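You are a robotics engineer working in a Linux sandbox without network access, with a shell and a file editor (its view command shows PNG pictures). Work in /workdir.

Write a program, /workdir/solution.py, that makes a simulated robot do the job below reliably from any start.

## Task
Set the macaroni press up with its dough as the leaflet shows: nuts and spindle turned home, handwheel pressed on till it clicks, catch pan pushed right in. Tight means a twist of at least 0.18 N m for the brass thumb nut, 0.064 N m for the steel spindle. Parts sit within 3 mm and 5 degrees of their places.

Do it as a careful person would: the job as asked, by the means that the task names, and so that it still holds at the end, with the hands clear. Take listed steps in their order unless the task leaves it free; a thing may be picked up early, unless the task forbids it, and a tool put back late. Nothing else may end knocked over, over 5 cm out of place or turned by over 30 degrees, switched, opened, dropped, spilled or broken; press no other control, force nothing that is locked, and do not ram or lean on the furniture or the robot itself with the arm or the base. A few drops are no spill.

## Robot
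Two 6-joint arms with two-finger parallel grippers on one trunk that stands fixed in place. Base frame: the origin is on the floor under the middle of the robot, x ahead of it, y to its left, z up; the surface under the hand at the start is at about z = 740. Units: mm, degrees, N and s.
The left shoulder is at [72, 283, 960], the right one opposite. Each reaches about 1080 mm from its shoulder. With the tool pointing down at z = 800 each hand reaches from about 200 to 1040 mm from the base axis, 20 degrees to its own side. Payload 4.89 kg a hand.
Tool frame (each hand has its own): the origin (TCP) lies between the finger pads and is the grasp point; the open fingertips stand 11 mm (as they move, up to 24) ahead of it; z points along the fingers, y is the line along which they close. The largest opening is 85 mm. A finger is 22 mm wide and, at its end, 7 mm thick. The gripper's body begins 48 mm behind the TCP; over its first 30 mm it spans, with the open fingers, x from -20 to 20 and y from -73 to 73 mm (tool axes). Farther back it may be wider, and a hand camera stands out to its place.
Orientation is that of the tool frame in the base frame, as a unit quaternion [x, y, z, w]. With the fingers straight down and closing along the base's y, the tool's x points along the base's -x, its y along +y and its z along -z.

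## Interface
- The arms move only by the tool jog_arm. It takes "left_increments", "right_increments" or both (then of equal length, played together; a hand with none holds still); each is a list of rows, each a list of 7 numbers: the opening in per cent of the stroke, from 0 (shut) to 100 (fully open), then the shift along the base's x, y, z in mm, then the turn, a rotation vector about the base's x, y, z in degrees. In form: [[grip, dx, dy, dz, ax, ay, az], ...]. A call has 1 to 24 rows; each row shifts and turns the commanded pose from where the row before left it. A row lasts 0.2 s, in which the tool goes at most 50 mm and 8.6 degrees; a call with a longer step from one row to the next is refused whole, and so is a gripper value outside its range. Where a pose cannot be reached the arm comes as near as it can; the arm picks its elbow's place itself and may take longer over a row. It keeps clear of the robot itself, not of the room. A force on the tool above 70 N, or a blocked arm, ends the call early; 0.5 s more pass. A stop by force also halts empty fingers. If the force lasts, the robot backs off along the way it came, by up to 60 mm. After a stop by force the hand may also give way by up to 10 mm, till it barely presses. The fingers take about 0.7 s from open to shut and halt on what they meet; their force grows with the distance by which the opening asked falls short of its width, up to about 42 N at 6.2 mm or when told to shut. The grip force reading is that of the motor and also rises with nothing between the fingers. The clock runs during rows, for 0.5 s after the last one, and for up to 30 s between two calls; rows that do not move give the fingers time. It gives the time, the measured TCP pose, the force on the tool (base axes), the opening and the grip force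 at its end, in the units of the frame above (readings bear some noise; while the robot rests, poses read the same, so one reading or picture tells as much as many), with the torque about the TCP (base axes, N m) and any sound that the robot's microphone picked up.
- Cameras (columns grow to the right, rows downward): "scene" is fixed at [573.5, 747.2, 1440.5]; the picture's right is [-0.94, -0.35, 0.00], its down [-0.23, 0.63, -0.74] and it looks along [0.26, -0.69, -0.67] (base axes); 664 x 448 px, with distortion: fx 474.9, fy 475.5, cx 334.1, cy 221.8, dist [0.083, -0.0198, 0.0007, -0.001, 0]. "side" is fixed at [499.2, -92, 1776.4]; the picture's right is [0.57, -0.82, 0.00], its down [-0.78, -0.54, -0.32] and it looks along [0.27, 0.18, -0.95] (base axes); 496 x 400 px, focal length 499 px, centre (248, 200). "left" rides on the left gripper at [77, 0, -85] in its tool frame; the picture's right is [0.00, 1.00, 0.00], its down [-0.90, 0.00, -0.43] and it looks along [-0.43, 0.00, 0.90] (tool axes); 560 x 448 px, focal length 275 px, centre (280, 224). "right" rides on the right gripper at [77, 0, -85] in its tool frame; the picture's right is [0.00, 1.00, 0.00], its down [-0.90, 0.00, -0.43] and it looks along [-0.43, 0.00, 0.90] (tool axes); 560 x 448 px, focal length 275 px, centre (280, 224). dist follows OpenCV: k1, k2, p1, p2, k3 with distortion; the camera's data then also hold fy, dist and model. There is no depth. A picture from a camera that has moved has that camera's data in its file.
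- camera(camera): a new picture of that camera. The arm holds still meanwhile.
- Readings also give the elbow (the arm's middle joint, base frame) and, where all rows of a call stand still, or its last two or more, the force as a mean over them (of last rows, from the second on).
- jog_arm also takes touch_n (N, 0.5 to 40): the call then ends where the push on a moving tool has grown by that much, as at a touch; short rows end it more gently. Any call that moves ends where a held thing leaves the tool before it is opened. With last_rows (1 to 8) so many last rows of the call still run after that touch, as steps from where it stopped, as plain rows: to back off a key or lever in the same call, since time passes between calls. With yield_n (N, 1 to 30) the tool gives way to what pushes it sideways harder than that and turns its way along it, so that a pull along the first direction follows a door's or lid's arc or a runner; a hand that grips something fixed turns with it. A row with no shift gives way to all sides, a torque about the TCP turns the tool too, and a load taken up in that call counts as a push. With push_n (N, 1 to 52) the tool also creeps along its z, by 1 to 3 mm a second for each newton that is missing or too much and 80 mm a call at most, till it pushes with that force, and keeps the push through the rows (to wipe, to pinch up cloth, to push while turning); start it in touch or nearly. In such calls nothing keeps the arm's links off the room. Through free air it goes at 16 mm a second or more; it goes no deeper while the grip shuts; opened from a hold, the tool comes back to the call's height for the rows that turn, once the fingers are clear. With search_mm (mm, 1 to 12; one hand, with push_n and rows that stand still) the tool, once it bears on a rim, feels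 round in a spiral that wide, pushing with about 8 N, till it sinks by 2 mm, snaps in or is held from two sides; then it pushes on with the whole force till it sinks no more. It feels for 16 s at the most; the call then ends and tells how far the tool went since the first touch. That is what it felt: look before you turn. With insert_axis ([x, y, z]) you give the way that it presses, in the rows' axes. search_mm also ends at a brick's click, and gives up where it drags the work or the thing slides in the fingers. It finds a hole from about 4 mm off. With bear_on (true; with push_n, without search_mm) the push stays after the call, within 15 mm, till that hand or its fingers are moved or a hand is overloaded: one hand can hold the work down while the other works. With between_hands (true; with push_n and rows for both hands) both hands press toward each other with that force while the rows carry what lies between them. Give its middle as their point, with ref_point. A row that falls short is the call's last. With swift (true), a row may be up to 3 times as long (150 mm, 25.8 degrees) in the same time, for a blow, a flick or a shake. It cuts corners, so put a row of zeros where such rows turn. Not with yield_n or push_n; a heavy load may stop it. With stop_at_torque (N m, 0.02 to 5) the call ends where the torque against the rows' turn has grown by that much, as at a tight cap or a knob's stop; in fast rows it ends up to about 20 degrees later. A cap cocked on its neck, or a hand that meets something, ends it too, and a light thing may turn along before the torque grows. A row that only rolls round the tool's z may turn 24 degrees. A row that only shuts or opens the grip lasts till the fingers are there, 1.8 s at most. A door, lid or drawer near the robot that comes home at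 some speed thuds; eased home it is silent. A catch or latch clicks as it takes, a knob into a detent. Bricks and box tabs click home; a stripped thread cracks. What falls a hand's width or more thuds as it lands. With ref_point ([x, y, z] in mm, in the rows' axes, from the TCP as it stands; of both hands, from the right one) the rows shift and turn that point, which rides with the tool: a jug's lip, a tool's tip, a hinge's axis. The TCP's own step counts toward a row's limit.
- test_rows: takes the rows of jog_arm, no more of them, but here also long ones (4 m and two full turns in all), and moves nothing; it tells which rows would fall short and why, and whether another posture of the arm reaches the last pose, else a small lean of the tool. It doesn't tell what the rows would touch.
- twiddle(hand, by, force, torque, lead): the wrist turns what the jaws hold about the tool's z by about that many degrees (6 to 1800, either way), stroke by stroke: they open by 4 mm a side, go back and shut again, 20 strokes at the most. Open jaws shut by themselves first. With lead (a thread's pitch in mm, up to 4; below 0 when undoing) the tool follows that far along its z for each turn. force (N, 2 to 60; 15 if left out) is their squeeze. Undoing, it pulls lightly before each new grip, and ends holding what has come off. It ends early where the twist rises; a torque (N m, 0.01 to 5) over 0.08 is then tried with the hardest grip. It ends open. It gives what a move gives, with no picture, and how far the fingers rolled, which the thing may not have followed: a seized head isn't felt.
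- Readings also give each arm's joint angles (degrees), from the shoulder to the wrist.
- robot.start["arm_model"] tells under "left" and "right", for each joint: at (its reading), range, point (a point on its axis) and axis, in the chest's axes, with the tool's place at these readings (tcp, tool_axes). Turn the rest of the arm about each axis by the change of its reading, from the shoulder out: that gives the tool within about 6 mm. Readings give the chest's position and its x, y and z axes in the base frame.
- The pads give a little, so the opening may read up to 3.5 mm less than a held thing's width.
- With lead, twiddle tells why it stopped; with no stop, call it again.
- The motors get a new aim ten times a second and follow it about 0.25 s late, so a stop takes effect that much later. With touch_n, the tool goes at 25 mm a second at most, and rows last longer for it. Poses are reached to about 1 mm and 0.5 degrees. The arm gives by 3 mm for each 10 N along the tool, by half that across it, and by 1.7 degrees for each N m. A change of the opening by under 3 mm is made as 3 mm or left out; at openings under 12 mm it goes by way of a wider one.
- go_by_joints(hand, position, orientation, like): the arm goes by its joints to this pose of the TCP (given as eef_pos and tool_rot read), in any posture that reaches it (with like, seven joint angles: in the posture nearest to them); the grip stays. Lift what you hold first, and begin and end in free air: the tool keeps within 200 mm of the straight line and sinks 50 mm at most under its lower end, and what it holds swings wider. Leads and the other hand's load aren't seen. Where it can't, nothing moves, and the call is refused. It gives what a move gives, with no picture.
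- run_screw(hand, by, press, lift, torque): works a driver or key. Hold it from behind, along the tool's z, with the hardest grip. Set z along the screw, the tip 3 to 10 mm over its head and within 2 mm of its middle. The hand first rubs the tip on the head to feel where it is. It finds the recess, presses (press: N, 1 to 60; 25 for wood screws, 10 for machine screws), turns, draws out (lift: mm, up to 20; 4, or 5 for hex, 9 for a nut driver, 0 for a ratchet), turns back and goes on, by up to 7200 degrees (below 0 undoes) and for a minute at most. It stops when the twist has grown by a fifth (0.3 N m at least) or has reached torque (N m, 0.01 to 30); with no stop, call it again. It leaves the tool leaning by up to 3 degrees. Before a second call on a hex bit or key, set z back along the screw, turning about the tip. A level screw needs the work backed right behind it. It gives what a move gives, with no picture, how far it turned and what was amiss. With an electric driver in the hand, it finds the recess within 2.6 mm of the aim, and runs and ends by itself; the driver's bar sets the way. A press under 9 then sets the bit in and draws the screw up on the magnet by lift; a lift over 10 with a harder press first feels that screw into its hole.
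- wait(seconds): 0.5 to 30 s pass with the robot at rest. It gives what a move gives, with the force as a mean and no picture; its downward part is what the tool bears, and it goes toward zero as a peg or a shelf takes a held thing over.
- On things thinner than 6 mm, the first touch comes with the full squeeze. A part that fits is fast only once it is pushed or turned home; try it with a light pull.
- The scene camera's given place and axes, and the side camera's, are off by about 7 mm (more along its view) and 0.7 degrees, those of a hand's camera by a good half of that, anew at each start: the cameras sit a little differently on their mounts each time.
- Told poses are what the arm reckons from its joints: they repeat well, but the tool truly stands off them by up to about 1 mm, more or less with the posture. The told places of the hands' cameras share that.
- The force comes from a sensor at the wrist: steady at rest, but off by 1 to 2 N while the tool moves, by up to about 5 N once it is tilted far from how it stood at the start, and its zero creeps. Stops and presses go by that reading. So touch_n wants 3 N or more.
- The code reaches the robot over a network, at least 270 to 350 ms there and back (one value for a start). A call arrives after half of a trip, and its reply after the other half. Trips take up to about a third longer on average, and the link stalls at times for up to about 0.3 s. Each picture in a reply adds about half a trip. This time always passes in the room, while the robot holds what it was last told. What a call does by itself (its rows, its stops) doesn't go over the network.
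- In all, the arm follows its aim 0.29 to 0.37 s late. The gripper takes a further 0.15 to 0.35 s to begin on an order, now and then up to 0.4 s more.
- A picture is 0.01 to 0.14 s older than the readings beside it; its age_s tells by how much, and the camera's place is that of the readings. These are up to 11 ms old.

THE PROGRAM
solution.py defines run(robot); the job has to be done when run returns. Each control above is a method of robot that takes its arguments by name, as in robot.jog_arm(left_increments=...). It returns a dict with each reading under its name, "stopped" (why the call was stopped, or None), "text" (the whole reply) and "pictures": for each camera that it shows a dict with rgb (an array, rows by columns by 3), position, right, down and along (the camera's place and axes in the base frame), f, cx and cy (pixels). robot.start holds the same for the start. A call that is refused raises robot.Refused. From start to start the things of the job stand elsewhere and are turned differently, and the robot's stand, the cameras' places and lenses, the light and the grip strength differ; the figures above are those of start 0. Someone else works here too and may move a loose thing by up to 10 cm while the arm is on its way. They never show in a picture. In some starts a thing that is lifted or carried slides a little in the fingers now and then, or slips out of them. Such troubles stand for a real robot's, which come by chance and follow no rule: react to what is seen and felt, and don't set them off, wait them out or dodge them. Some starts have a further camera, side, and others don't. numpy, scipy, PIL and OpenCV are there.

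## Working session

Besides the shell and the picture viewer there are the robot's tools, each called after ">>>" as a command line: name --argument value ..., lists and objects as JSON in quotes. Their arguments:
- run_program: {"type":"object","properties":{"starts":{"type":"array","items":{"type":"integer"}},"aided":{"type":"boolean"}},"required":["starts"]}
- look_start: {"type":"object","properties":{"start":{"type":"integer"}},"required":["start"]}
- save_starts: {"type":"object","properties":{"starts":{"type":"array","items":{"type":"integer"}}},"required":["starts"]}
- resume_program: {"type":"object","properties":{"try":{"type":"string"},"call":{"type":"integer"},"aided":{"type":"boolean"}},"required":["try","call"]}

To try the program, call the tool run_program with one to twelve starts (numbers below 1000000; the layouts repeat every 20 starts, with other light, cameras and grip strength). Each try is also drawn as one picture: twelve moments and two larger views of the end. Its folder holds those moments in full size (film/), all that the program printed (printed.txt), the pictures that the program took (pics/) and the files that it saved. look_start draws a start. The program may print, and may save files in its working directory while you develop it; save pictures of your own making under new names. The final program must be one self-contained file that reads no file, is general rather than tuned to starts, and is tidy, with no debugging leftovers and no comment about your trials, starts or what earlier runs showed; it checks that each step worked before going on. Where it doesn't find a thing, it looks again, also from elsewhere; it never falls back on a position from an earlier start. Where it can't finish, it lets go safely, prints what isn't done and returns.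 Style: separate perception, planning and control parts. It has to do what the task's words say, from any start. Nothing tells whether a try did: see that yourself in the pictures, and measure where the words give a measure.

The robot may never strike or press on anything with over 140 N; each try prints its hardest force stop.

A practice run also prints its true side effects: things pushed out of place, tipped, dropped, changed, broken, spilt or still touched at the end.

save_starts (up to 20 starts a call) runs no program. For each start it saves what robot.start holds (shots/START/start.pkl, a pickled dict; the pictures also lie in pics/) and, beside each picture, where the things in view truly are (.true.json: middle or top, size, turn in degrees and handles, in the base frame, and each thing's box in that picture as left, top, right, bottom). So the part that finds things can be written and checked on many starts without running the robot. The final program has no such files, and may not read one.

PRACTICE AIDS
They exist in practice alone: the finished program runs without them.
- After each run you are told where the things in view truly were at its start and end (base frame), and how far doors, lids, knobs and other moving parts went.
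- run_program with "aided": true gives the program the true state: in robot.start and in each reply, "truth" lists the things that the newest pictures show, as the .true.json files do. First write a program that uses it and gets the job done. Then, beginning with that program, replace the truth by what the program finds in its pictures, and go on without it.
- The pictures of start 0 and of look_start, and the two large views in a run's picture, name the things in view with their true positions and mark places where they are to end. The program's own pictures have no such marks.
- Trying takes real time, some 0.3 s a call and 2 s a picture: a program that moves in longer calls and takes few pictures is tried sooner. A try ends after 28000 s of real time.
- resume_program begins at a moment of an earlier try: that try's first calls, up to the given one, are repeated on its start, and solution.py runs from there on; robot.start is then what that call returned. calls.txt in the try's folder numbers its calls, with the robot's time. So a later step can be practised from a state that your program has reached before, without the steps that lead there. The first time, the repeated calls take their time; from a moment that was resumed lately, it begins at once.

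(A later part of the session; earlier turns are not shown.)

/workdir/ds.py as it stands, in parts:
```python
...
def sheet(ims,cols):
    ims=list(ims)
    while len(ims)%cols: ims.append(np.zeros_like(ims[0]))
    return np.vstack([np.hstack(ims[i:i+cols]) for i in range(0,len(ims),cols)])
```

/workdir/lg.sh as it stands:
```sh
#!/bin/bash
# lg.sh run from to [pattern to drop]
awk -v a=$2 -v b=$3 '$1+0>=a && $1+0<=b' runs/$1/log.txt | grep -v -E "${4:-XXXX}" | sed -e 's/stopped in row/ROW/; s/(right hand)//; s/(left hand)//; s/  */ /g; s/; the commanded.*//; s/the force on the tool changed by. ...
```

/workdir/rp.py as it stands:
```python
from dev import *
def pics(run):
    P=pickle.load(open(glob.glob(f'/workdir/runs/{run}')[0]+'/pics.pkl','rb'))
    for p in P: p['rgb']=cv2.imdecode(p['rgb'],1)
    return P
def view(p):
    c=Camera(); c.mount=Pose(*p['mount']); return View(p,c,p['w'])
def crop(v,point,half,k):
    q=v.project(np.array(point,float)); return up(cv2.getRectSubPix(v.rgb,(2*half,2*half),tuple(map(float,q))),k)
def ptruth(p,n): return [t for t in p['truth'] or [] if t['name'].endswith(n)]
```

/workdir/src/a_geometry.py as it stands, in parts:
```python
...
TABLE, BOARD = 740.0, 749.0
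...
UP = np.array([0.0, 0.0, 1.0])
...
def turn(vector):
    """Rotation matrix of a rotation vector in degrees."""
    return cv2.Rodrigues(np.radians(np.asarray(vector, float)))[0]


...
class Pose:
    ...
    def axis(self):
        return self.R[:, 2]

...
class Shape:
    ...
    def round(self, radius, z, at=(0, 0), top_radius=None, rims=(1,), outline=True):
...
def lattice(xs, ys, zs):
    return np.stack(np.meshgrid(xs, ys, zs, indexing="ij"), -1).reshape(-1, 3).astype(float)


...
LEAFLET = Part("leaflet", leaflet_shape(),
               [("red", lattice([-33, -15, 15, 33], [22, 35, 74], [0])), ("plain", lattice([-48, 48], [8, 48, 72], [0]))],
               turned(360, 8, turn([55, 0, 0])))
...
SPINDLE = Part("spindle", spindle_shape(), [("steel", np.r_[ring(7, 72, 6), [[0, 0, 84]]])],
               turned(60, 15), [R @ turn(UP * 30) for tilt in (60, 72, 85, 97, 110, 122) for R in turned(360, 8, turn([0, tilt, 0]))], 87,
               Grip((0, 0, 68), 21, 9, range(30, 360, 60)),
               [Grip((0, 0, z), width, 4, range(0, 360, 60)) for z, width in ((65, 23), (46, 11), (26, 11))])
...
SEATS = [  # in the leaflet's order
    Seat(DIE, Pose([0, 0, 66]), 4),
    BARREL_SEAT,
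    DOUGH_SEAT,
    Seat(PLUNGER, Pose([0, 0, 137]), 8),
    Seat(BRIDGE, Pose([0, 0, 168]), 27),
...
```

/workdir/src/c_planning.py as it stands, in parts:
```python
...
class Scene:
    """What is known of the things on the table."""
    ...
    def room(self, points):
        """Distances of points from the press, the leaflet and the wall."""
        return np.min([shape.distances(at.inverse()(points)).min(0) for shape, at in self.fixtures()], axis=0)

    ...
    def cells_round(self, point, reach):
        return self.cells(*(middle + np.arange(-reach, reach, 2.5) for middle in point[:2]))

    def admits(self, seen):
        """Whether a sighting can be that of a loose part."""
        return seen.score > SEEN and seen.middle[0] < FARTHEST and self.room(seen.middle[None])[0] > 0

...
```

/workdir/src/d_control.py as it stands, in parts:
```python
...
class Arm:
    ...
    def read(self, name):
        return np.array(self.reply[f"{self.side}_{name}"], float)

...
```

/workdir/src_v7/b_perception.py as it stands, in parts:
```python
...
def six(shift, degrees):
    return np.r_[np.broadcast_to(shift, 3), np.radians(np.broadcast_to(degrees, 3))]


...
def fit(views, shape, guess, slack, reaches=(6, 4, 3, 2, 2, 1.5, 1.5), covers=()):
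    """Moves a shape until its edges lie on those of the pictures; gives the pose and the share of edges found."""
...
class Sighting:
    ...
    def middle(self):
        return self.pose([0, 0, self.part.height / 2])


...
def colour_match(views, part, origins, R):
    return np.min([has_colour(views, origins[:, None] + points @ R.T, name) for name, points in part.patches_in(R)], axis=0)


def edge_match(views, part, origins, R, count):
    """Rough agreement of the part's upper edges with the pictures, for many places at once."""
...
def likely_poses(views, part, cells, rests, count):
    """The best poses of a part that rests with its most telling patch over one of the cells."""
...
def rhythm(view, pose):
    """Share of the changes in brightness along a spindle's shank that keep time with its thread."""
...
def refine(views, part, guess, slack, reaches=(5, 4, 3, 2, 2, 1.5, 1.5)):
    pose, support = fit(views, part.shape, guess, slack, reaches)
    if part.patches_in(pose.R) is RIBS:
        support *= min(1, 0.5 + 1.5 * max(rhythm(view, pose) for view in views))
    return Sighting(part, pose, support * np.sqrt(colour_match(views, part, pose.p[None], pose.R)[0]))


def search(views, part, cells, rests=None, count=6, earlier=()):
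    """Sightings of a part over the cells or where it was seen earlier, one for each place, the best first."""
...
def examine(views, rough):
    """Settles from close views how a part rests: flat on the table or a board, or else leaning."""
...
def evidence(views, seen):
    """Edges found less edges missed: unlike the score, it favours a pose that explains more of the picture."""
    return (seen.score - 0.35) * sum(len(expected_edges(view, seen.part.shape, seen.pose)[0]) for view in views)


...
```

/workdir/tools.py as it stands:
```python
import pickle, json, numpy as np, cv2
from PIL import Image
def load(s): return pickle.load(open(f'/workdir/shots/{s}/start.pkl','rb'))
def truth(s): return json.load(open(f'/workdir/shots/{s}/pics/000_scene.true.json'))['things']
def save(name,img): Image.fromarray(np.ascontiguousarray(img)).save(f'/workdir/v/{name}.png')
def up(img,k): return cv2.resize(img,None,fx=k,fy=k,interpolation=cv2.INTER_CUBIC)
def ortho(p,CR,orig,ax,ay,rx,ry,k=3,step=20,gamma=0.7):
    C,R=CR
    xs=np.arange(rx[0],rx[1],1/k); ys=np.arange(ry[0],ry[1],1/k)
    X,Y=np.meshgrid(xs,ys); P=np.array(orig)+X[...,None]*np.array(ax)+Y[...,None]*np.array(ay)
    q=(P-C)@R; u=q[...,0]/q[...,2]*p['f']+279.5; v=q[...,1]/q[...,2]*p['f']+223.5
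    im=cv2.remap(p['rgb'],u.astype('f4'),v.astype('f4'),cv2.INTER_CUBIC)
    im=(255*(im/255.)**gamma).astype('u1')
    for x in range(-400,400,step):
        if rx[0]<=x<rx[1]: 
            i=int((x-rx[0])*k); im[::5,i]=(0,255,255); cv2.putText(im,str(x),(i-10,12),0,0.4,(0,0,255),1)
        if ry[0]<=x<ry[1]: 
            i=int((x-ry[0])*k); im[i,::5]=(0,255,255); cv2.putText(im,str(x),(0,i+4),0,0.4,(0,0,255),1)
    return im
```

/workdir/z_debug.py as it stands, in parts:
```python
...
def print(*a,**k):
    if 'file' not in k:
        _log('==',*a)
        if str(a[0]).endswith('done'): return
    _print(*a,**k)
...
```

```bash
cd /workdir && grep -E "pan on stand|== pan" runs/035_start262/log.txt | cut -c1-130 | head -14; t=$(grep -m1 "== pan: it is not right" runs/035_start262/log.txt | awk '{print int($1)}'); W=140 ./lg.sh 035_start262 $((t-75)) $t 'look|n1 |n2 ' | tail -22; for s in 245 258 262 263 274 277; do echo $s $(grep -E "touch_n': 4" runs/035_start$s/log.txt | grep -c -E " n(8|9|10) "); done
```

```text
  67.8 == pan found: done
2085.9 == pan: stopped in row 6 (left hand): the held thing left the tool; the commanded pose is now the measured one
2156.5 == pan: forced drop
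2186.6  pan on stand None [(700, 113, 759, 179, 0)]
2254.7  pan on stand [  0.4 -52.2  14.6] y-0 t1.9 [(669, -85, 764, -164, 0)]
2300.2  pan on stand [-0.  -1.5 14.4] y3 t0.5 [(682, -133, 764, -161, 0)]
2300.2 == pan: it is not right in
2316.8  pan on stand [ 0.1 -1.6 14.5] y3 t0.5 [(682, -133, 764, -161, 0)]
2357.3  pan on stand [ 0.1 -2.  14.3] y3 t0.3 [(682, -133, 764, -161, 0)]
2357.3 == pan: it is not right in
2387.1  pan on stand [ 0.1 -2.1 14.3] y3 t0.4 [(682, -133, 764, -161, 0)]
2427.5  pan on stand [ 0.1 -2.6 14.4] y3 t0.5 [(682, -132, 764, -161, 0)]
2427.5 == pan: it is not right in
2443.8  pan on stand [ 0.3 -2.8 14.7] y3 t0.5 [(682, -132, 764, -161, 0)]
2226.9 jog l n7 p[648.1 -11.9 858.4] roll52 w16.0/0 ff42.9 F[ 0.3 -0.6 -0.6] Mz-0.04 
2232.0 jog l n21 {'touch_n': 4} p[648.8 -12.3 797.9] roll52 w16.0/0 ff43.2 F[ 0.5 -0.8 -0.2] Mz-0.03 
2236.3 jog l n10 {'touch_n': 4} p[656.2 -41.4 797.1] roll50 w16.0/0 ff42.4 F[ 0.6 0. -0.4] Mz-0.08 
2243.0 jog l n9 {'touch_n': 4} p[656.4 -41.4 788. ] roll50 w16.0/0 ff43.0 F[-0.3 -0.2 1. ] Mz0.0 ROW 9 : TOUCH
2247.1 jog l n7 p[655.9 -41.2 828.1] roll50 w36.1/36 ff0.0 F[ 0.4 -0.7 -0.4] Mz-0.06 
2250.9 jog l n14 p[672.2 -94.2 999.7] roll74 w84.8/85 ff0.1 F[-0.2 -0.8 0. ] Mz0.0 
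2254.7 jog l n12 p[672.3 -94.1 999.5] roll14 w84.8/85 ff0.1 F[ 0.1 -0.9 0. ] Mz0.0 
2254.7 stand [ 688.9 -151.5 739.9] y-164 t0.0 moved 0.4 [(683, -132, 837, -164, 0)] 0.76
2254.7 on press pan 0.89 [ 674.1 -101.4 754.5] y-164 t1.9
2254.7 pan on stand [ 0.4 -52.2 14.6] y-0 t1.9 [(669, -85, 764, -164, 0)]
2254.7 plan_pan_push 1.61 [684.6 -60.2 786.2] y106 t144.5
2254.7 plan_pan_push 2.06 [657.2 -65.5 784.9] y106 t131.6
2274.5 jog l n25 p[667.1 -0.4 821. ] roll70 w0.0/0 ff28.3 F[ 0.2 -0.6 -1. ] Mz0.0 
2277.8 jog l n12 {'touch_n': 5.0} p[667.4 -0.2 786.5] roll70 w0.0/0 ff28.3 F[ 0.2 -0.6 -0.2] Mz-0.02 
2288.0 jog l n37 {'touch_n': 6} p[684.8 -63.8 787. ] roll66 w0.0/0 ff28.6 F[ 2.2 -1.4 -0.8] Mz0.03 ROW 12 : TOUCH
2290.0 jog l n5 p[680. -49. 786.2] roll67 w0.0/0 ff28.7 F[ 0.2 -1.4 -0.2] Mz-0.08 
2292.6 jog l n8 p[680. -49.1 836.4] roll67 w0.0/0 ff29.0 F[ 0.3 -1. -0.8] Mz-0.06 
2296.3 jog l n14 p[ 672.7 -93. 1000.3] roll74 w84.8/85 ff0.0 F[-0.2 -1.2 0.3] Mz0.01 
245 1
258 1
262 2
263 1
274 1
277 1
```

```bash
cd /workdir && grep -h plan_pan_push runs/030_start182/log.txt runs/033_start222/log.txt | cut -c1-90; t=$(grep -m1 "FORCED DROP pan" runs/035_start267/log.txt | awk '{print int($1)}'); W=150 ./lg.sh 035_start267 $t $((t+190)) 'jog|look' | head -24; echo; t=$(grep -m1 "FORCED DROP spindle" runs/035_start277/log.txt | awk '{print int($1)}'); W=200 ./lg.sh 035_start277 $t $((t+420)) 'jog|look' | head -30; cat ds.py | tail -25
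```

```text
 821.5  plan_pan_push 0.14 [658.4 -65.2 786.3] y106 t157.7
 821.5  plan_pan_push 0.24 [651.4 -69.8 786.4] y-152 t144.5
 880.0  plan_pan_push 0.13 [659.8 -66.3 786.9] y106 t157.7
 880.0  plan_pan_push 0.23 [652.8 -70.9 787. ] y-152 t144.5
1869.1 FORCED DROP pan [532.9 72.4 925.7] y122 t165.0 [(555, 51, 761, -155, 17)]
1871.3 == pan: forced drop
1886.1 stand [607.3 -47.7 739.3] y-148 t0.0 moved 0.2 [(597, -30, 837, -148, 0)] 0.62
1886.1 on press pan None
1886.1 pan on stand None [(555, 51, 761, -155, 17)]
1896.0 recognise pan [171, 172] 0.61 ev153 t11 [564.3 36.3 758.6] [(555, 51, 761, -155, 17)]
1905.8 recognise pan [173, 174] 0.46 ev60 t0 [561.1 36.6 759. ] [(555, 51, 761, -155, 17)]
1923.8 recognise pan [173, 174, 175, 176] None [(555, 51, 761, -155, 17)]
1923.8 == pan: it is not where it was
1952.2 search pan [177, 178, 179] ['0.37 [560.5 29.4 754. ] y-156 t17.1', '0.25 [600.1 101.9 735. ] y-55 t1.8', '0.21 [538. 27.3 740.8] y179 t4.5']
1963.7 stand [607.3 -48. 739.1] y-148 t0.0 moved 0.3 [(597, -30, 837, -148, 0)] 0.61
1963.7 on press pan None
1963.7 pan on stand None [(555, 51, 761, -155, 17)]
1991.6 search pan [182, 183, 184, 185, 186, 187, 188] ['0.61 [560. 36.6 777. ] y25 t167.8', '0.27 [535.3 28.6 767.8] y1 t173.5', '0.27 [614.5 87.2 770
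2008.7 recognise pan [189, 190] 0.46 ev61 t0 [561.2 36.5 759. ] [(555, 51, 761, -155, 17)]
2026.9 recognise pan [189, 190, 191, 192] None [(555, 51, 761, -155, 17)]
2026.9 == pan: it is not where it was
2048.5 stand [607.4 -48.1 739.1] y-148 t0.0 moved 0.2 [(597, -30, 837, -148, 0)] 0.60
2048.5 on press pan None
2048.5 pan on stand None [(555, 51, 761, -155, 17)]

 925.0 FORCED DROP spindle [ 723.2 -93.2 1029.7] y-84 t179.9 [(868, -106, 750, 80, 84)]
 927.1 == spindle: forced drop
 930.7 stand [710. -10.7 740.3] y12 t0.0 moved 1.4 [(715, -30, 837, 12, 0)] 0.83
 930.7 on press spindle None
 930.7 seat check spindle inf [(869, -102, 749, 76, 86)]
 937.0 stand [710. -11.1 740.3] y12 t0.0 moved 0.4 [(715, -30, 837, 12, 0)] 0.83
 937.0 on press spindle None
 937.0 seat check spindle inf [(869, -102, 749, 76, 86)]
 941.8 stand [709.9 -11. 740.2] y12 t0.0 moved 0.1 [(715, -30, 837, 12, 0)] 0.91
 941.8 on press spindle None
 941.8 seat check spindle inf [(869, -102, 749, 76, 86)]
 951.1 recognise spindle [88, 89] 0.72 ev80 t88 [ 871.5 -103.2 747.6] [(869, -102, 749, 76, 86)]
 971.1 recognise spindle [90, 91] 0.45 ev39 t118 [913.3 -30.2 828.9] [(869, -102, 749, 76, 86)]
 989.5 recognise spindle [92, 93] None [(869, -102, 749, 76, 86)]
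1015.9 recognise spindle [92, 93, 94, 95] 0.51 ev135 t86 [869.4 -98.2 749.4] [(869, -102, 749, 76, 86)]
1015.9 == spindle: it is not where it was
1053.5 search spindle [96, 97, 98] ['0.70 [827.9 -88.3 744.5] y14 t84.3', '0.41 [ 636.5 -561.5 740.8] y15 t1.0', '0.39 [ 704.8 -520.5 738.5] y-6 t4.1']
1053.5 search handwheel [96, 97, 98] ['0.94 [ 761.5 -259.2 748.7] y-180 t9.5']
1053.5 search pan [96, 97, 98] ['0.45 [723.9 -66.5 746.1] y10 t9.6', '0.35 [ 902.2 -105.4 754.7] y105 t10.6', '0.31 [1033.4 -64.3 747.9] y-79 t9.5']
1060.5 stand [709.9 -10.9 740.4] y12 t0.0 moved 0.2 [(715, -30, 837, 12, 0)] 0.83
1060.5 on press spindle None
1060.5 seat check spindle inf [(869, -102, 749, 76, 86)]
1064.5 stand [710. -10.8 740.3] y12 t0.0 moved 0.2 [(715, -30, 837, 12, 0)] 0.86
1064.5 on press spindle None
1064.5 seat check spindle inf [(869, -102, 749, 76, 86)]
1069.0 stand [709.9 -11.3 740.3] y12 t0.0 moved 0.5 [(715, -30, 837, 12, 0)] 0.91
1069.0 on press spindle None
1069.0 seat check spindle inf [(869, -102, 749, 76, 86)]
1078.2 recognise spindle [102, 103] 0.44 ev37 t62 [907. -45.1 832.4] [(869, -102, 749, 76, 86)]
1094.2 recognise spindle [104, 105] None [(869, -102, 749, 76, 86)]
import pickle, glob, numpy as np, cv2
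from tools import save, up
RUNS={int(p.split('start')[1]):p for p in sorted(glob.glob('/workdir/runs/01[01]_start*')) if glob.glob(p+'/ex.pkl')}
def ld(s): return pickle.load(open(RUNS[s]+'/ex.pkl','rb'))
def sheet(ims,cols):
    ims=list(ims)
    while len(ims)%cols: ims.append(np.zeros_like(ims[0]))
    return np.vstack([np.hstack(ims[i:i+cols]) for i in range(0,len(ims),cols)])
```

```bash
cd /workdir && cat > t82.py <<'E'
from rp import *
P=pics('035_start267'); a=[crop(view(P[i]),[561,36,760],90,2) for i in (171,173,174,175)]
P=pics('035_start277'); b=[crop(view(P[i]),[869,-102,749],90,2) for i in (88,90,91,94)]
save(sheet(a+b,4),'a')
E
python t82.py; grep -n "def save" -A4 tools.py
```

```text
5:def save(name,img): Image.fromarray(np.ascontiguousarray(img)).save(f'/workdir/v/{name}.png')
6-def up(img,k): return cv2.resize(img,None,fx=k,fy=k,interpolation=cv2.INTER_CUBIC)
7-def ortho(p,CR,orig,ax,ay,rx,ry,k=3,step=20,gamma=0.7):
8-    C,R=CR
9-    xs=np.arange(rx[0],rx[1],1/k); ys=np.arange(ry[0],ry[1],1/k)Traceback (most recent call last):
    typemode, rawmode, color_modes = _fromarray_typemap[typekey]
                                     ~~~~~~~~~~~~~~~~~~^^^^^^^^^
KeyError: ((1, 1), '<U1')

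The above exception was the direct cause of the following exception:

Traceback (most recent call last):
  File "/workdir/t82.py", line 4, in <module>
    save(sheet(a+b,4),'a')
    ~~~~^^^^^^^^^^^^^^^^^^
  File "/workdir/tools.py", line 5, in save
    def save(name,img): Image.fromarray(np.ascontiguousarray(img)).save(f'/workdir/v/{name}.png')
                        ~~~~~~~~~~~~~~~^^^^^^^^^^^^^^^^^^^^^^^^^^^
TypeError: Cannot handle this data type: (1, 1), <U1
```

View /workdir/v/a.png

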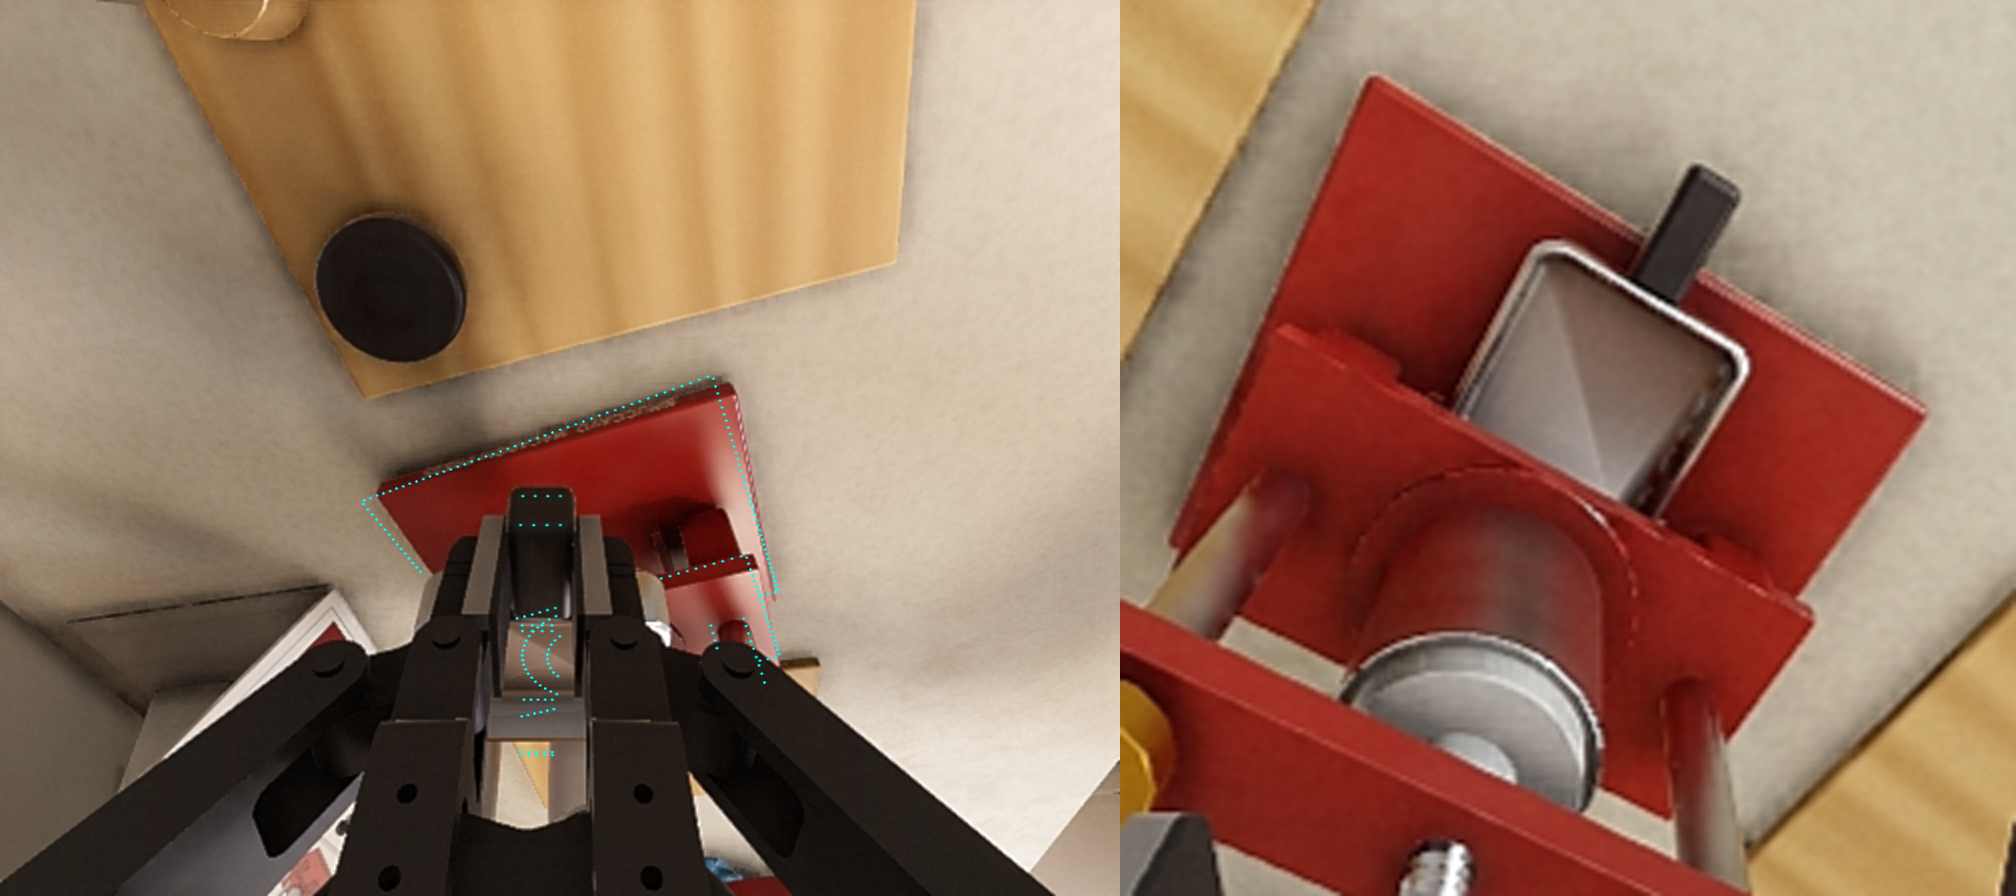

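```bash
cd /workdir && sed -i "s/save(sheet(a+b,4),'a')/save('a',sheet(a+b,4))/" t82.py && python t82.py
```

```text
(no output)
```

View /workdir/v/a.png

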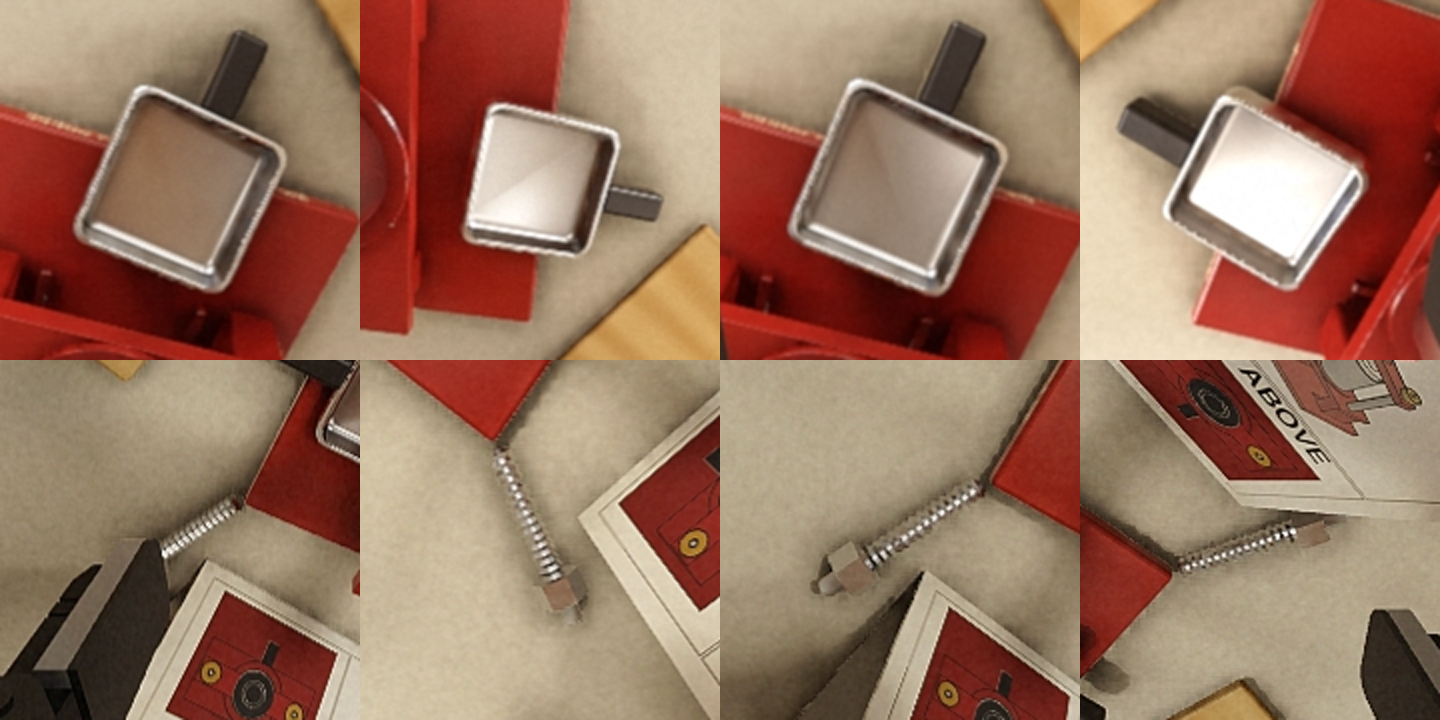

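```bash
cd /workdir && cat > t83.py <<'E'
from rp import *
P=pics('035_start277')
sc=Scene(); sc.stand=Pose(*P[90]['stand']); sc.seated=SEATS[:7]
V=[view(P[i]) for i in (96,97,98)]
x=sc.stand.p[0]; f=search(V,LEAFLET,lattice(np.arange(x+90,1100,5),np.arange(-300,400,5),[TABLE])); sc.leaflet=f[0].pose; print('leaflet',f[0].score,f[0].pose.p,f[0].pose.yaw)
for idx in ((88,89),(90,91),(90,91,94,95)):
    V=[view(P[i]) for i in idx]; cells=sc.cells_round(np.array([871,-103,900]),70)
    print(idx)
    for _,rests in groupby([*SPINDLE.rests,*SPINDLE.fallen],lambda R:round(R[2,2],2)):
        for r in search(V,SPINDLE,cells,list(rests),4)[:1]:
            if r.score>0.25:
                e=examine(V,r); print(f'  {r.score:.2f} t{r.pose.tilt:.0f} {r.middle.round()} ->{e.score:.2f} t{e.pose.tilt:.0f} {e.middle.round()} ev{evidence(V,e):.0f} adm {sc.admits(e)} room {sc.room(e.middle[None])[0]:.0f}')
    for sgn in (0,):
        R=turn(UP*-14)@SPINDLE.on_side; pose=Pose(np.array([869,-102,749])-R[:,2]*43.5,R)
        s=refine(V,SPINDLE,pose,six(4,8)); print('  true',f'{s.score:.2f}',s.middle.round(),'fit',fit(V,SPINDLE.shape,pose,six(4,8))[1].round(2),'rhythm',[round(rhythm(v,s.pose),2) for v in V],'col',colour_match(V,SPINDLE,s.pose.p[None],s.pose.R).round(2))
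E
OMP_NUM_THREADS=1 python t83.py; grep -m3 "search leaflet" runs/035_start277/log.txt | cut -c1-120
```

```text
leaflet 0.6224199352857954 [873.13 -17.07 740.19] -88.2479173956518
(88, 89)
  0.50 t2 [857. -99. 781.] ->0.47 t0 [859. -99. 783.] ev25 adm True room 46
  0.43 t64 [ 880. -103.  760.] ->0.60 t86 [ 872. -102.  749.] ev47 adm True room 30
  0.60 t76 [ 867. -101.  753.] ->0.56 t86 [ 866. -101.  749.] ev44 adm True room 30
  0.70 t87 [ 871. -103.  748.] ->0.73 t88 [ 872. -103.  748.] ev81 adm True room 31
  0.37 t95 [ 869. -104.  751.] ->0.64 t86 [ 869. -103.  749.] ev67 adm True room 32
  0.32 t109 [ 869. -103.  760.] ->0.65 t86 [ 869. -103.  749.] ev68 adm True room 32
  0.31 t117 [ 870. -103.  764.] ->0.64 t86 [ 869. -103.  749.] ev66 adm True room 32
  true 0.71 [ 871. -103.  748.] fit 0.71 rhythm [np.float64(0.59), np.float64(0.57)] col [1.]
(90, 91)
  0.36 t4 [872. -97. 783.] ->0.33 t0 [871. -96. 793.] ev-9 adm False room 41
  true 0.58 [ 871. -103.  743.] fit 0.58 rhythm [np.float64(0.62), np.float64(0.51)] col [1.]
(90, 91, 94, 95)
  0.48 t96 [ 867. -103.  756.] ->0.48 t86 [ 868. -103.  749.] ev111 adm True room 32
  0.42 t104 [ 865. -103.  759.] ->0.47 t86 [ 865. -104.  758.] ev100 adm True room 36
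  0.28 t120 [ 864. -104.  763.] ->0.45 t86 [ 861. -103.  749.] ev85 adm True room 34
  true 0.65 [ 869. -102.  748.] fit 0.65 rhythm [np.float64(0.59), np.float64(0.54), np.float64(0.64), np.float64(0.53)] col [1.]
  32.3  search leaflet [4, 5, 6] ['0.63 [863.7 -17.4 740.1] y-90 t55.0', '0.40 [860.9 -39.8 740. ] y-95 t55.0']
```

```bash
cd /workdir && cat > t84.py <<'E'
from rp import *
import time
P=pics('035_start277')
sc=Scene(); sc.stand=Pose(*P[90]['stand']); sc.seated=SEATS[:7]
sc.leaflet=Pose([863.7,-17.4,740.1],turn(UP*-90)@turn([55,0,0]))
V=[view(P[i]) for i in (90,91)]; cells=sc.cells_round(np.array([871,-103,900]),70)
rests=[R for R in SPINDLE.fallen if abs(R[2,2]-0.087)<0.01]
t=time.time(); L=likely_poses(V,SPINDLE,cells,rests,40); print(time.time()-t)
for i,p in enumerate(L):
    m=p([0,0,43.5])
    if i<6 or np.linalg.norm(m-[869,-102,749])<15: print(i,m.round(),p.axis.round(1),'col %.2f edge %.2f'%(colour_match(V,SPINDLE,p.p[None],p.R)[0],edge_match(V,SPINDLE,p.p[None],p.R,40)[0]),'%.2f'%refine(V,SPINDLE,p,six(4,8)).score)
R=turn(UP*-14)@SPINDLE.on_side; p=Pose(np.array([869,-102,749])-R[:,2]*43.5,R); p=refine(V,SPINDLE,p,six(4,8)).pose
print('true col %.2f edge %.2f %.2f'%(colour_match(V,SPINDLE,p.p[None],p.R)[0],edge_match(V,SPINDLE,p.p[None],p.R,40)[0],edge_match(V,SPINDLE,p.p[None],p.R,11)[0]))
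E
OMP_NUM_THREADS=1 python t84.py; t=$(grep -m1 "FORCED DROP dough" runs/035_start246/log.txt | awk '{print int($1)}'); W=135 ./lg.sh 035_start246 $t $((t+560)) 'look|jog.*w8[45]|search|stand|on press|seat check|n[2-9] p|n[1-9][0-9] p' | head -64
```

```text
0.7384393215179443
0 [869. -23. 782.] [0.  1.  0.1] col 0.81 edge 0.32 0.15
1 [867. -23. 782.] [-0.1  1.   0.1] col 0.92 edge 0.27 0.22
2 [869. -48. 782.] [ 0.  -1.   0.1] col 0.95 edge 0.23 0.23
3 [868. -28. 782.] [0.2 1.  0.1] col 0.50 edge 0.26 0.13
4 [869. -48. 782.] [0.  1.  0.1] col 0.85 edge 0.20 0.19
5 [911. -79. 773.] [1.  0.1 0.1] col 0.40 edge 0.28 0.10
20 [856. -99. 749.] [ 1.  -0.3  0.1] col 0.93 edge 0.14 0.48
22 [ 866. -102.  758.] [ 1.  -0.1  0.1] col 0.94 edge 0.14 0.51
32 [864. -93. 758.] [1.  0.  0.1] col 0.65 edge 0.16 0.29
38 [ 881. -107.  749.] [ 1.  -0.3  0.1] col 0.92 edge 0.12 0.39
true col 1.00 edge 0.18 0.09
 277.0 jog l n1 p[518.1 275. 828.1] roll-64 w52.0/52 ff0.1 F[-1.5 -0.4 -1.7] Mz0.19 
 277.0 FORCED DROP dough [518.1 275. 828.1] y-100 t133.0 [(628, 278, 764, -168, 94)]
 279.2 jog l n1 p[518. 275. 828.1] roll-64 w44.0/44 ff0.1 F[-1.3 -0.5 -1.6] Mz0.18 
 279.2 == dough: forced drop
 280.6 jog l n2 p[518. 275. 828.] roll-64 w44.0/44 ff0.0 F[-1.4 -0.4 -1.5] Mz0.18 
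 281.9 jog l n1 p[518. 275. 828.1] roll-64 w44.0/44 ff0.1 F[-1.5 -0.4 -1.6] Mz0.19 
 283.2 jog l n1 p[518. 275. 828.] roll-64 w44.0/44 ff0.1 F[-1.6 -0.4 -1.5] Mz0.21 
 284.4 jog l n1 p[518. 275. 828.1] roll-64 w44.0/44 ff0.2 F[-1.3 -0.5 -1.7] Mz0.18 
 286.0 jog l n1 p[518. 275. 828.1] roll-64 w56.0/56 ff0.1 F[-1.5 -0.3 -1.5] Mz0.19 
 289.2 jog l n11 {'touch_n': 6} p[510.2 296.1 849.6] roll-59 w56.0/56 ff0.0 F[-1.4 -0.9 -1.5] Mz0.2 
 290.7 jog l n2 p[510.2 296. 849.5] roll-59 w56.0/56 ff0.1 F[-1.4 -0.7 -1.5] Mz0.2 
 298.9 recognise dough [37, 38] 0.65 ev58 t82 [627.1 276.9 764.9] [(628, 278, 764, -168, 94)]
 307.1 recognise dough [39, 40] 0.70 ev94 t85 [627.5 277. 763.8] [(628, 278, 764, -168, 94)]
 322.6 recognise dough [39, 40, 41, 42] 0.63 ev159 t85 [627.2 277. 764.3] [(628, 278, 764, -168, 94)]
 322.6 grasp 0.75 grip (0, 0, 27.5) lean 45 spare 20 [628.4 268.4 774.4] y106 t139.4
 331.7 jog l n24 p[632.8 235.5 812.3] roll51 w68.0/68 ff0.0 F[0.1 0.1 0.8] Mz-0.03 
 335.9 jog l n13 {'touch_n': 5.0} p[628.3 268.1 774.2] roll54 w68.0/68 ff0.1 F[ 0.1 -0.5 0.3] Mz-0.04 
 337.4 jog l n2 p[628.3 267.9 774.1] roll54 w68.0/68 ff0.1 F[ 0.1 -0.5 0.7] Mz-0.04 
 339.5 jog l n1 p[628.4 267.6 773.8] roll54 w44.0/44 ff1.0 F[-0.3 0. 0.5] Mz-0.1 ROW 1 : the held thing left the tool
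 340.8 jog l n1 p[628.6 267.6 774. ] roll54 w44.0/44 ff1.0 F[ 0.1 -0.1 0.6] Mz-0.08 
 342.1 jog l n1 p[628.6 267.6 774. ] roll54 w44.0/44 ff1.3 F[0.1 0. 0.4] Mz-0.07 
 343.3 jog l n1 p[628.5 267.6 774. ] roll54 w44.0/44 ff1.2 F[ 0. -0.2 0.7] Mz-0.08 
 343.3 == dough: it gives way in the fingers
 344.7 jog l n2 p[628.5 267.6 774. ] roll54 w44.0/44 ff1.5 F[-0.1 0.2 0.7] Mz-0.08 
 346.3 jog l n1 p[628.6 267.6 774. ] roll54 w56.0/56 ff0.0 F[-0.2 -0.3 0.5] Mz-0.07 
 349.6 jog l n11 {'touch_n': 6} p[630.5 247.7 796.8] roll52 w56.0/56 ff0.0 F[0.3 0.3 0.4] Mz-0.02 
 351.1 jog l n2 p[630.5 247.7 796.7] roll52 w56.0/56 ff0.0 F[0.2 0.4 0.5] Mz-0.03 
 381.4 recognise dough [47, 48] 0.53 ev50 t90 [628.5 279.1 764. ] [(629, 278, 764, -168, 94)]
 397.8 recognise dough [47, 48, 49, 50] 0.54 ev110 t85 [627.9 277.8 763.3] [(629, 278, 764, -168, 94)]
 397.8 grasp 1.65 grip (0, 0, 27.5) lean -45 spare 20 [629.3 269.2 773.4] y-73 t139.4
 413.6 jog l n14 p[634.3 237.1 810.8] roll-130 w68.0/68 ff0.1 F[-0.1 0.3 1.1] Mz-0.04 
 417.8 jog l n13 {'touch_n': 5.0} p[628.7 269.9 775. ] roll-127 w68.0/68 ff0.1 F[ 0.3 -0.3 0.3] Mz-0.02 
 419.2 jog l n2 p[628.7 269.9 775.1] roll-127 w68.0/68 ff0.1 F[ 0.6 -0.3 0.4] Mz0.01 
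 421.6 jog l n1 p[629.5 270. 774.6] roll-127 w43.2/42 ff0.1 F[ 0.4 -0.3 -0.2] Mz0.0 ROW 1 : the held thing left the tool
 422.9 jog l n1 p[629.5 270. 774.6] roll-127 w43.2/42 ff0.5 F[ 0.5 -0.2 0. ] Mz0.02 
 424.2 jog l n1 p[629.5 269.9 774.6] roll-127 w43.2/42 ff0.6 F[ 0.4 -0.3 0. ] Mz0.02 
 425.4 jog l n1 p[629.5 269.9 774.6] roll-127 w43.2/42 ff0.8 F[ 0.5 -0.2 0. ] Mz0.02 
 425.4 == dough: it gives way in the fingers
 426.8 jog l n2 p[629.6 269.9 774.6] roll-127 w43.2/42 ff0.4 F[ 0.6 -0.2 -0.4] Mz0.02 
 428.4 jog l n1 p[629.6 269.9 774.7] roll-127 w55.2/55 ff0.0 F[ 0.6 -0.2 0.6] Mz0.02 
 431.5 jog l n10 {'touch_n': 6} p[632.7 250.9 797.7] roll-129 w55.2/55 ff0.0 F[ 0.3 -0.1 0.1] Mz-0.02 
 432.9 jog l n2 p[632.6 250.9 797.7] roll-129 w55.2/55 ff0.0 F[ 0.2 -0.1 0. ] Mz-0.02 
 443.2 recognise dough [52, 53] 0.45 ev29 t90 [629.1 279.5 764. ] [(629, 278, 764, -168, 94)]
 459.7 recognise dough [52, 53, 54, 55] 0.47 ev66 t86 [627. 278. 762.9] [(629, 278, 764, -168, 94)]
 459.7 grasp 2.67 grip (0, 0, 27.5) lean 75 spare 20 [622.7 281.5 775. ] y-80 t155.5
 487.2 jog l n16 p[606.8 294.4 819.9] roll-97 w68.0/68 ff0.1 F[-0.7 0.1 0.8] Mz0.03 
 491.6 jog l n13 {'touch_n': 5.0} p[622.5 281.4 775. ] roll-99 w68.0/68 ff0.0 F[-0.5 0.1 0. ] Mz0.02 
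 493.0 jog l n2 p[622.4 281.4 775.1] roll-99 w68.0/68 ff0.1 F[-0.6 0. 0.1] Mz0.02 
 495.1 jog l n1 p[622.3 281.5 775.4] roll-99 w40.4/41 ff3.3 F[-1.1 -0.1 2.9] Mz0.04 
 496.3 jog l n1 p[622.3 281.5 775.3] roll-99 w40.4/41 ff2.9 F[-0.7 0.1 3. ] Mz0.02 
 497.5 jog l n1 p[622.3 281.5 775.3] roll-99 w40.4/41 ff2.8 F[-0.8 0.1 3. ] Mz0.02 
 498.7 jog l n1 p[622.3 281.5 775.3] roll-99 w40.4/41 ff3.0 F[-0.8 0. 2.9] Mz0.04 
 500.9 jog l n6 p[622.3 281.5 799.9] roll-99 w40.4/41 ff3.4 F[-0.8 0.2 -1.9] Mz0.01 
 500.9 plan_put_down 0.80 [534.7 286.9 756.4] y8 t50.0
 506.4 jog l n21 p[548.4 283.1 816.1] roll17 w40.4/41 ff2.4 F[-0.2 -0.1 -0.7] Mz-0.01 
 506.4 held dough 0.43 [0. 0. 0. 0. 0. 0.] at [554.2 281.3 804. ] t50 [(554, 282, 804, 90, 50)]
 508.8 jog l n4 p[549.4 282. 810.5] roll17 w40.4/41 ff2.6 F[-0.6 0.2 -0.6] Mz-0.01 
 512.5 jog l n13 {'touch_n': 3} p[549.8 284. 785.4] roll17 w40.4/41 ff3.4 F[-0.6 0.3 -0.3] Mz-0.02 
 513.9 jog l n2 p[549.7 284. 785.4] roll17 w40.4/41 ff3.3 F[-0.8 0.2 -0.4] Mz-0.01 
 526.1 recognise dough [58, 59] None [(575, 274, 764, 72, 87)]
 542.2 recognise dough [58, 59, 60, 61] None [(575, 274, 764, 72, 87)]
 542.2 == dough: it is not where it was
 645.9 recognise dough [79, 80] 0.46 ev31 t91 [574.7 272.8 761.5] [(575, 274, 764, 72, 87)]
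 661.8 recognise dough [79, 80, 81, 82] 0.47 ev68 t86 [573.8 272.7 762.8] [(575, 274, 764, 72, 87)]
```

```bash
cd /workdir && cat > t82.py <<'E'
from rp import *
P=pics('035_start246'); a=[crop(view(P[i]),[628,278,764],80,2) for i in (39,40,47,48,52,53)]+[crop(view(P[i]),[575,274,764],80,2) for i in (58,59,79,80)]
save('a',sheet(a,5))
E
python t82.py
```

```text
(no output)
```

View /workdir/v/a.png

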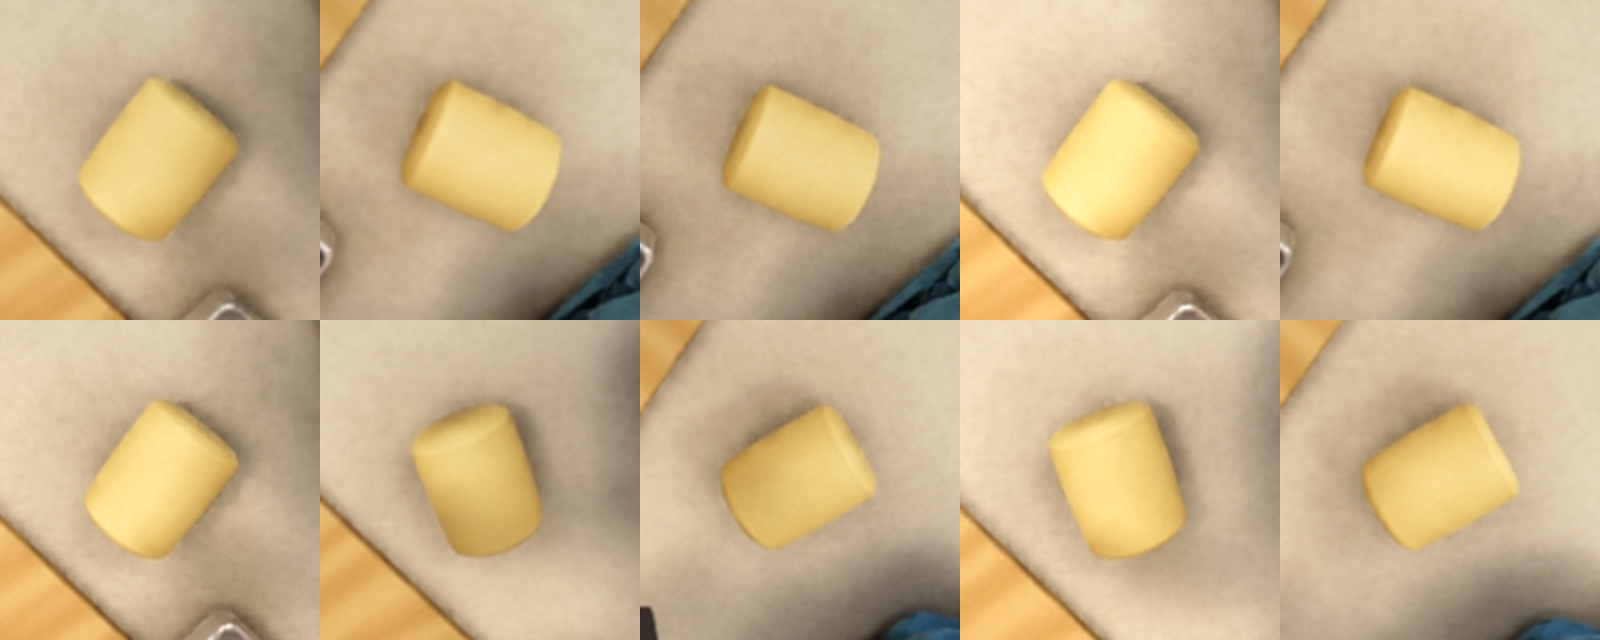

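```bash
cd /workdir && cat > t85.py <<'E'
import glob,re
for r in sorted(glob.glob('runs/02[6-9]_*')+glob.glob('runs/03[0-9]_*')):
    try: L=open(r+'/log.txt').read().split('\n')
    except: continue
    out=[]; kind=None; ff=[]
    for l in L:
        m=re.search(r'grasp \S+ grip \(0, 0, (41|27.5)\) lean (\S+)',l)
        if m: kind='U' if m[1]=='41' else 'L'; ff=[]
        elif ' grasp ' in l: kind=None
        elif kind and re.search(r'jog . n1 .*/4[0-4] ff',l):
            ff.append(float(re.search(r'ff(\S+)',l)[1]))
            if len(ff)==4: out.append(f'{kind}{sorted(ff[1:])[1]}'); kind=None
        if '== dough:' in l and 'done' not in l and 'gives' not in l: out.append('<'+l.split('dough: ')[1][:9]+'>')
    if any(o[0]=='L' or o[0]=='<' for o in out) or len(out)>1: print(r[5:].replace('_start',':'),' '.join(out[:9]),end=' || ')
E
python t85.py
```

```text
026:104 L2.2 U1.5 || 026:110 <a pose is> <a pose is> <a pose is> <a pose is> <a pose is> <a pose is> <a pose is> <a pose is> || 030:185 L1.8 U1.6 || 030:186 L2.8 U1.9 || 030:189 L2.3 U2.1 || 030:191 L2.4 U1.9 || 030:194 L1.8 U2.0 || 030:196 U1.7 <stopped i> L2.8 U2.6 || 031:182 U1.0 U2.8 || 032:204 L2.1 U1.4 || 032:207 U1.7 U3.4 || 032:208 U1.2 U1.5 || 032:210 L2.1 U1.8 || 033:224 L2.0 U0.9 U1.0 U1.7 || 033:227 U0.8 U1.3 || 033:228 U1.2 U2.5 || 033:230 L2.9 <stopped i> L1.8 U2.2 || 033:233 <it was mo> U1.7 || 034:241 U1.7 <forced dr> U2.1 || 034:251 L1.3 <forced dr> L1.9 U1.7 <it slippe> <it is not> L2.1 U1.7 || 034:252 U2.1 <forced dr> U1.6 || 035:245 L1.0 L2.3 <forced dr> U1.1 U2.6 || 035:246 L2.7 <forced dr> L1.2 L0.6 L2.9 <it is not> L0.1 <it slippe> <it is not> || 035:262 U1.5 <forced dr> L1.9 U0.8 U1.3 <stopped i> || 035:267 U1.9 U4.0 <forced dr> L1.7 U1.5 || 035:274 L1.4 <stopped i> L2.2 <forced dr> L2.1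 U1.7 || 
```

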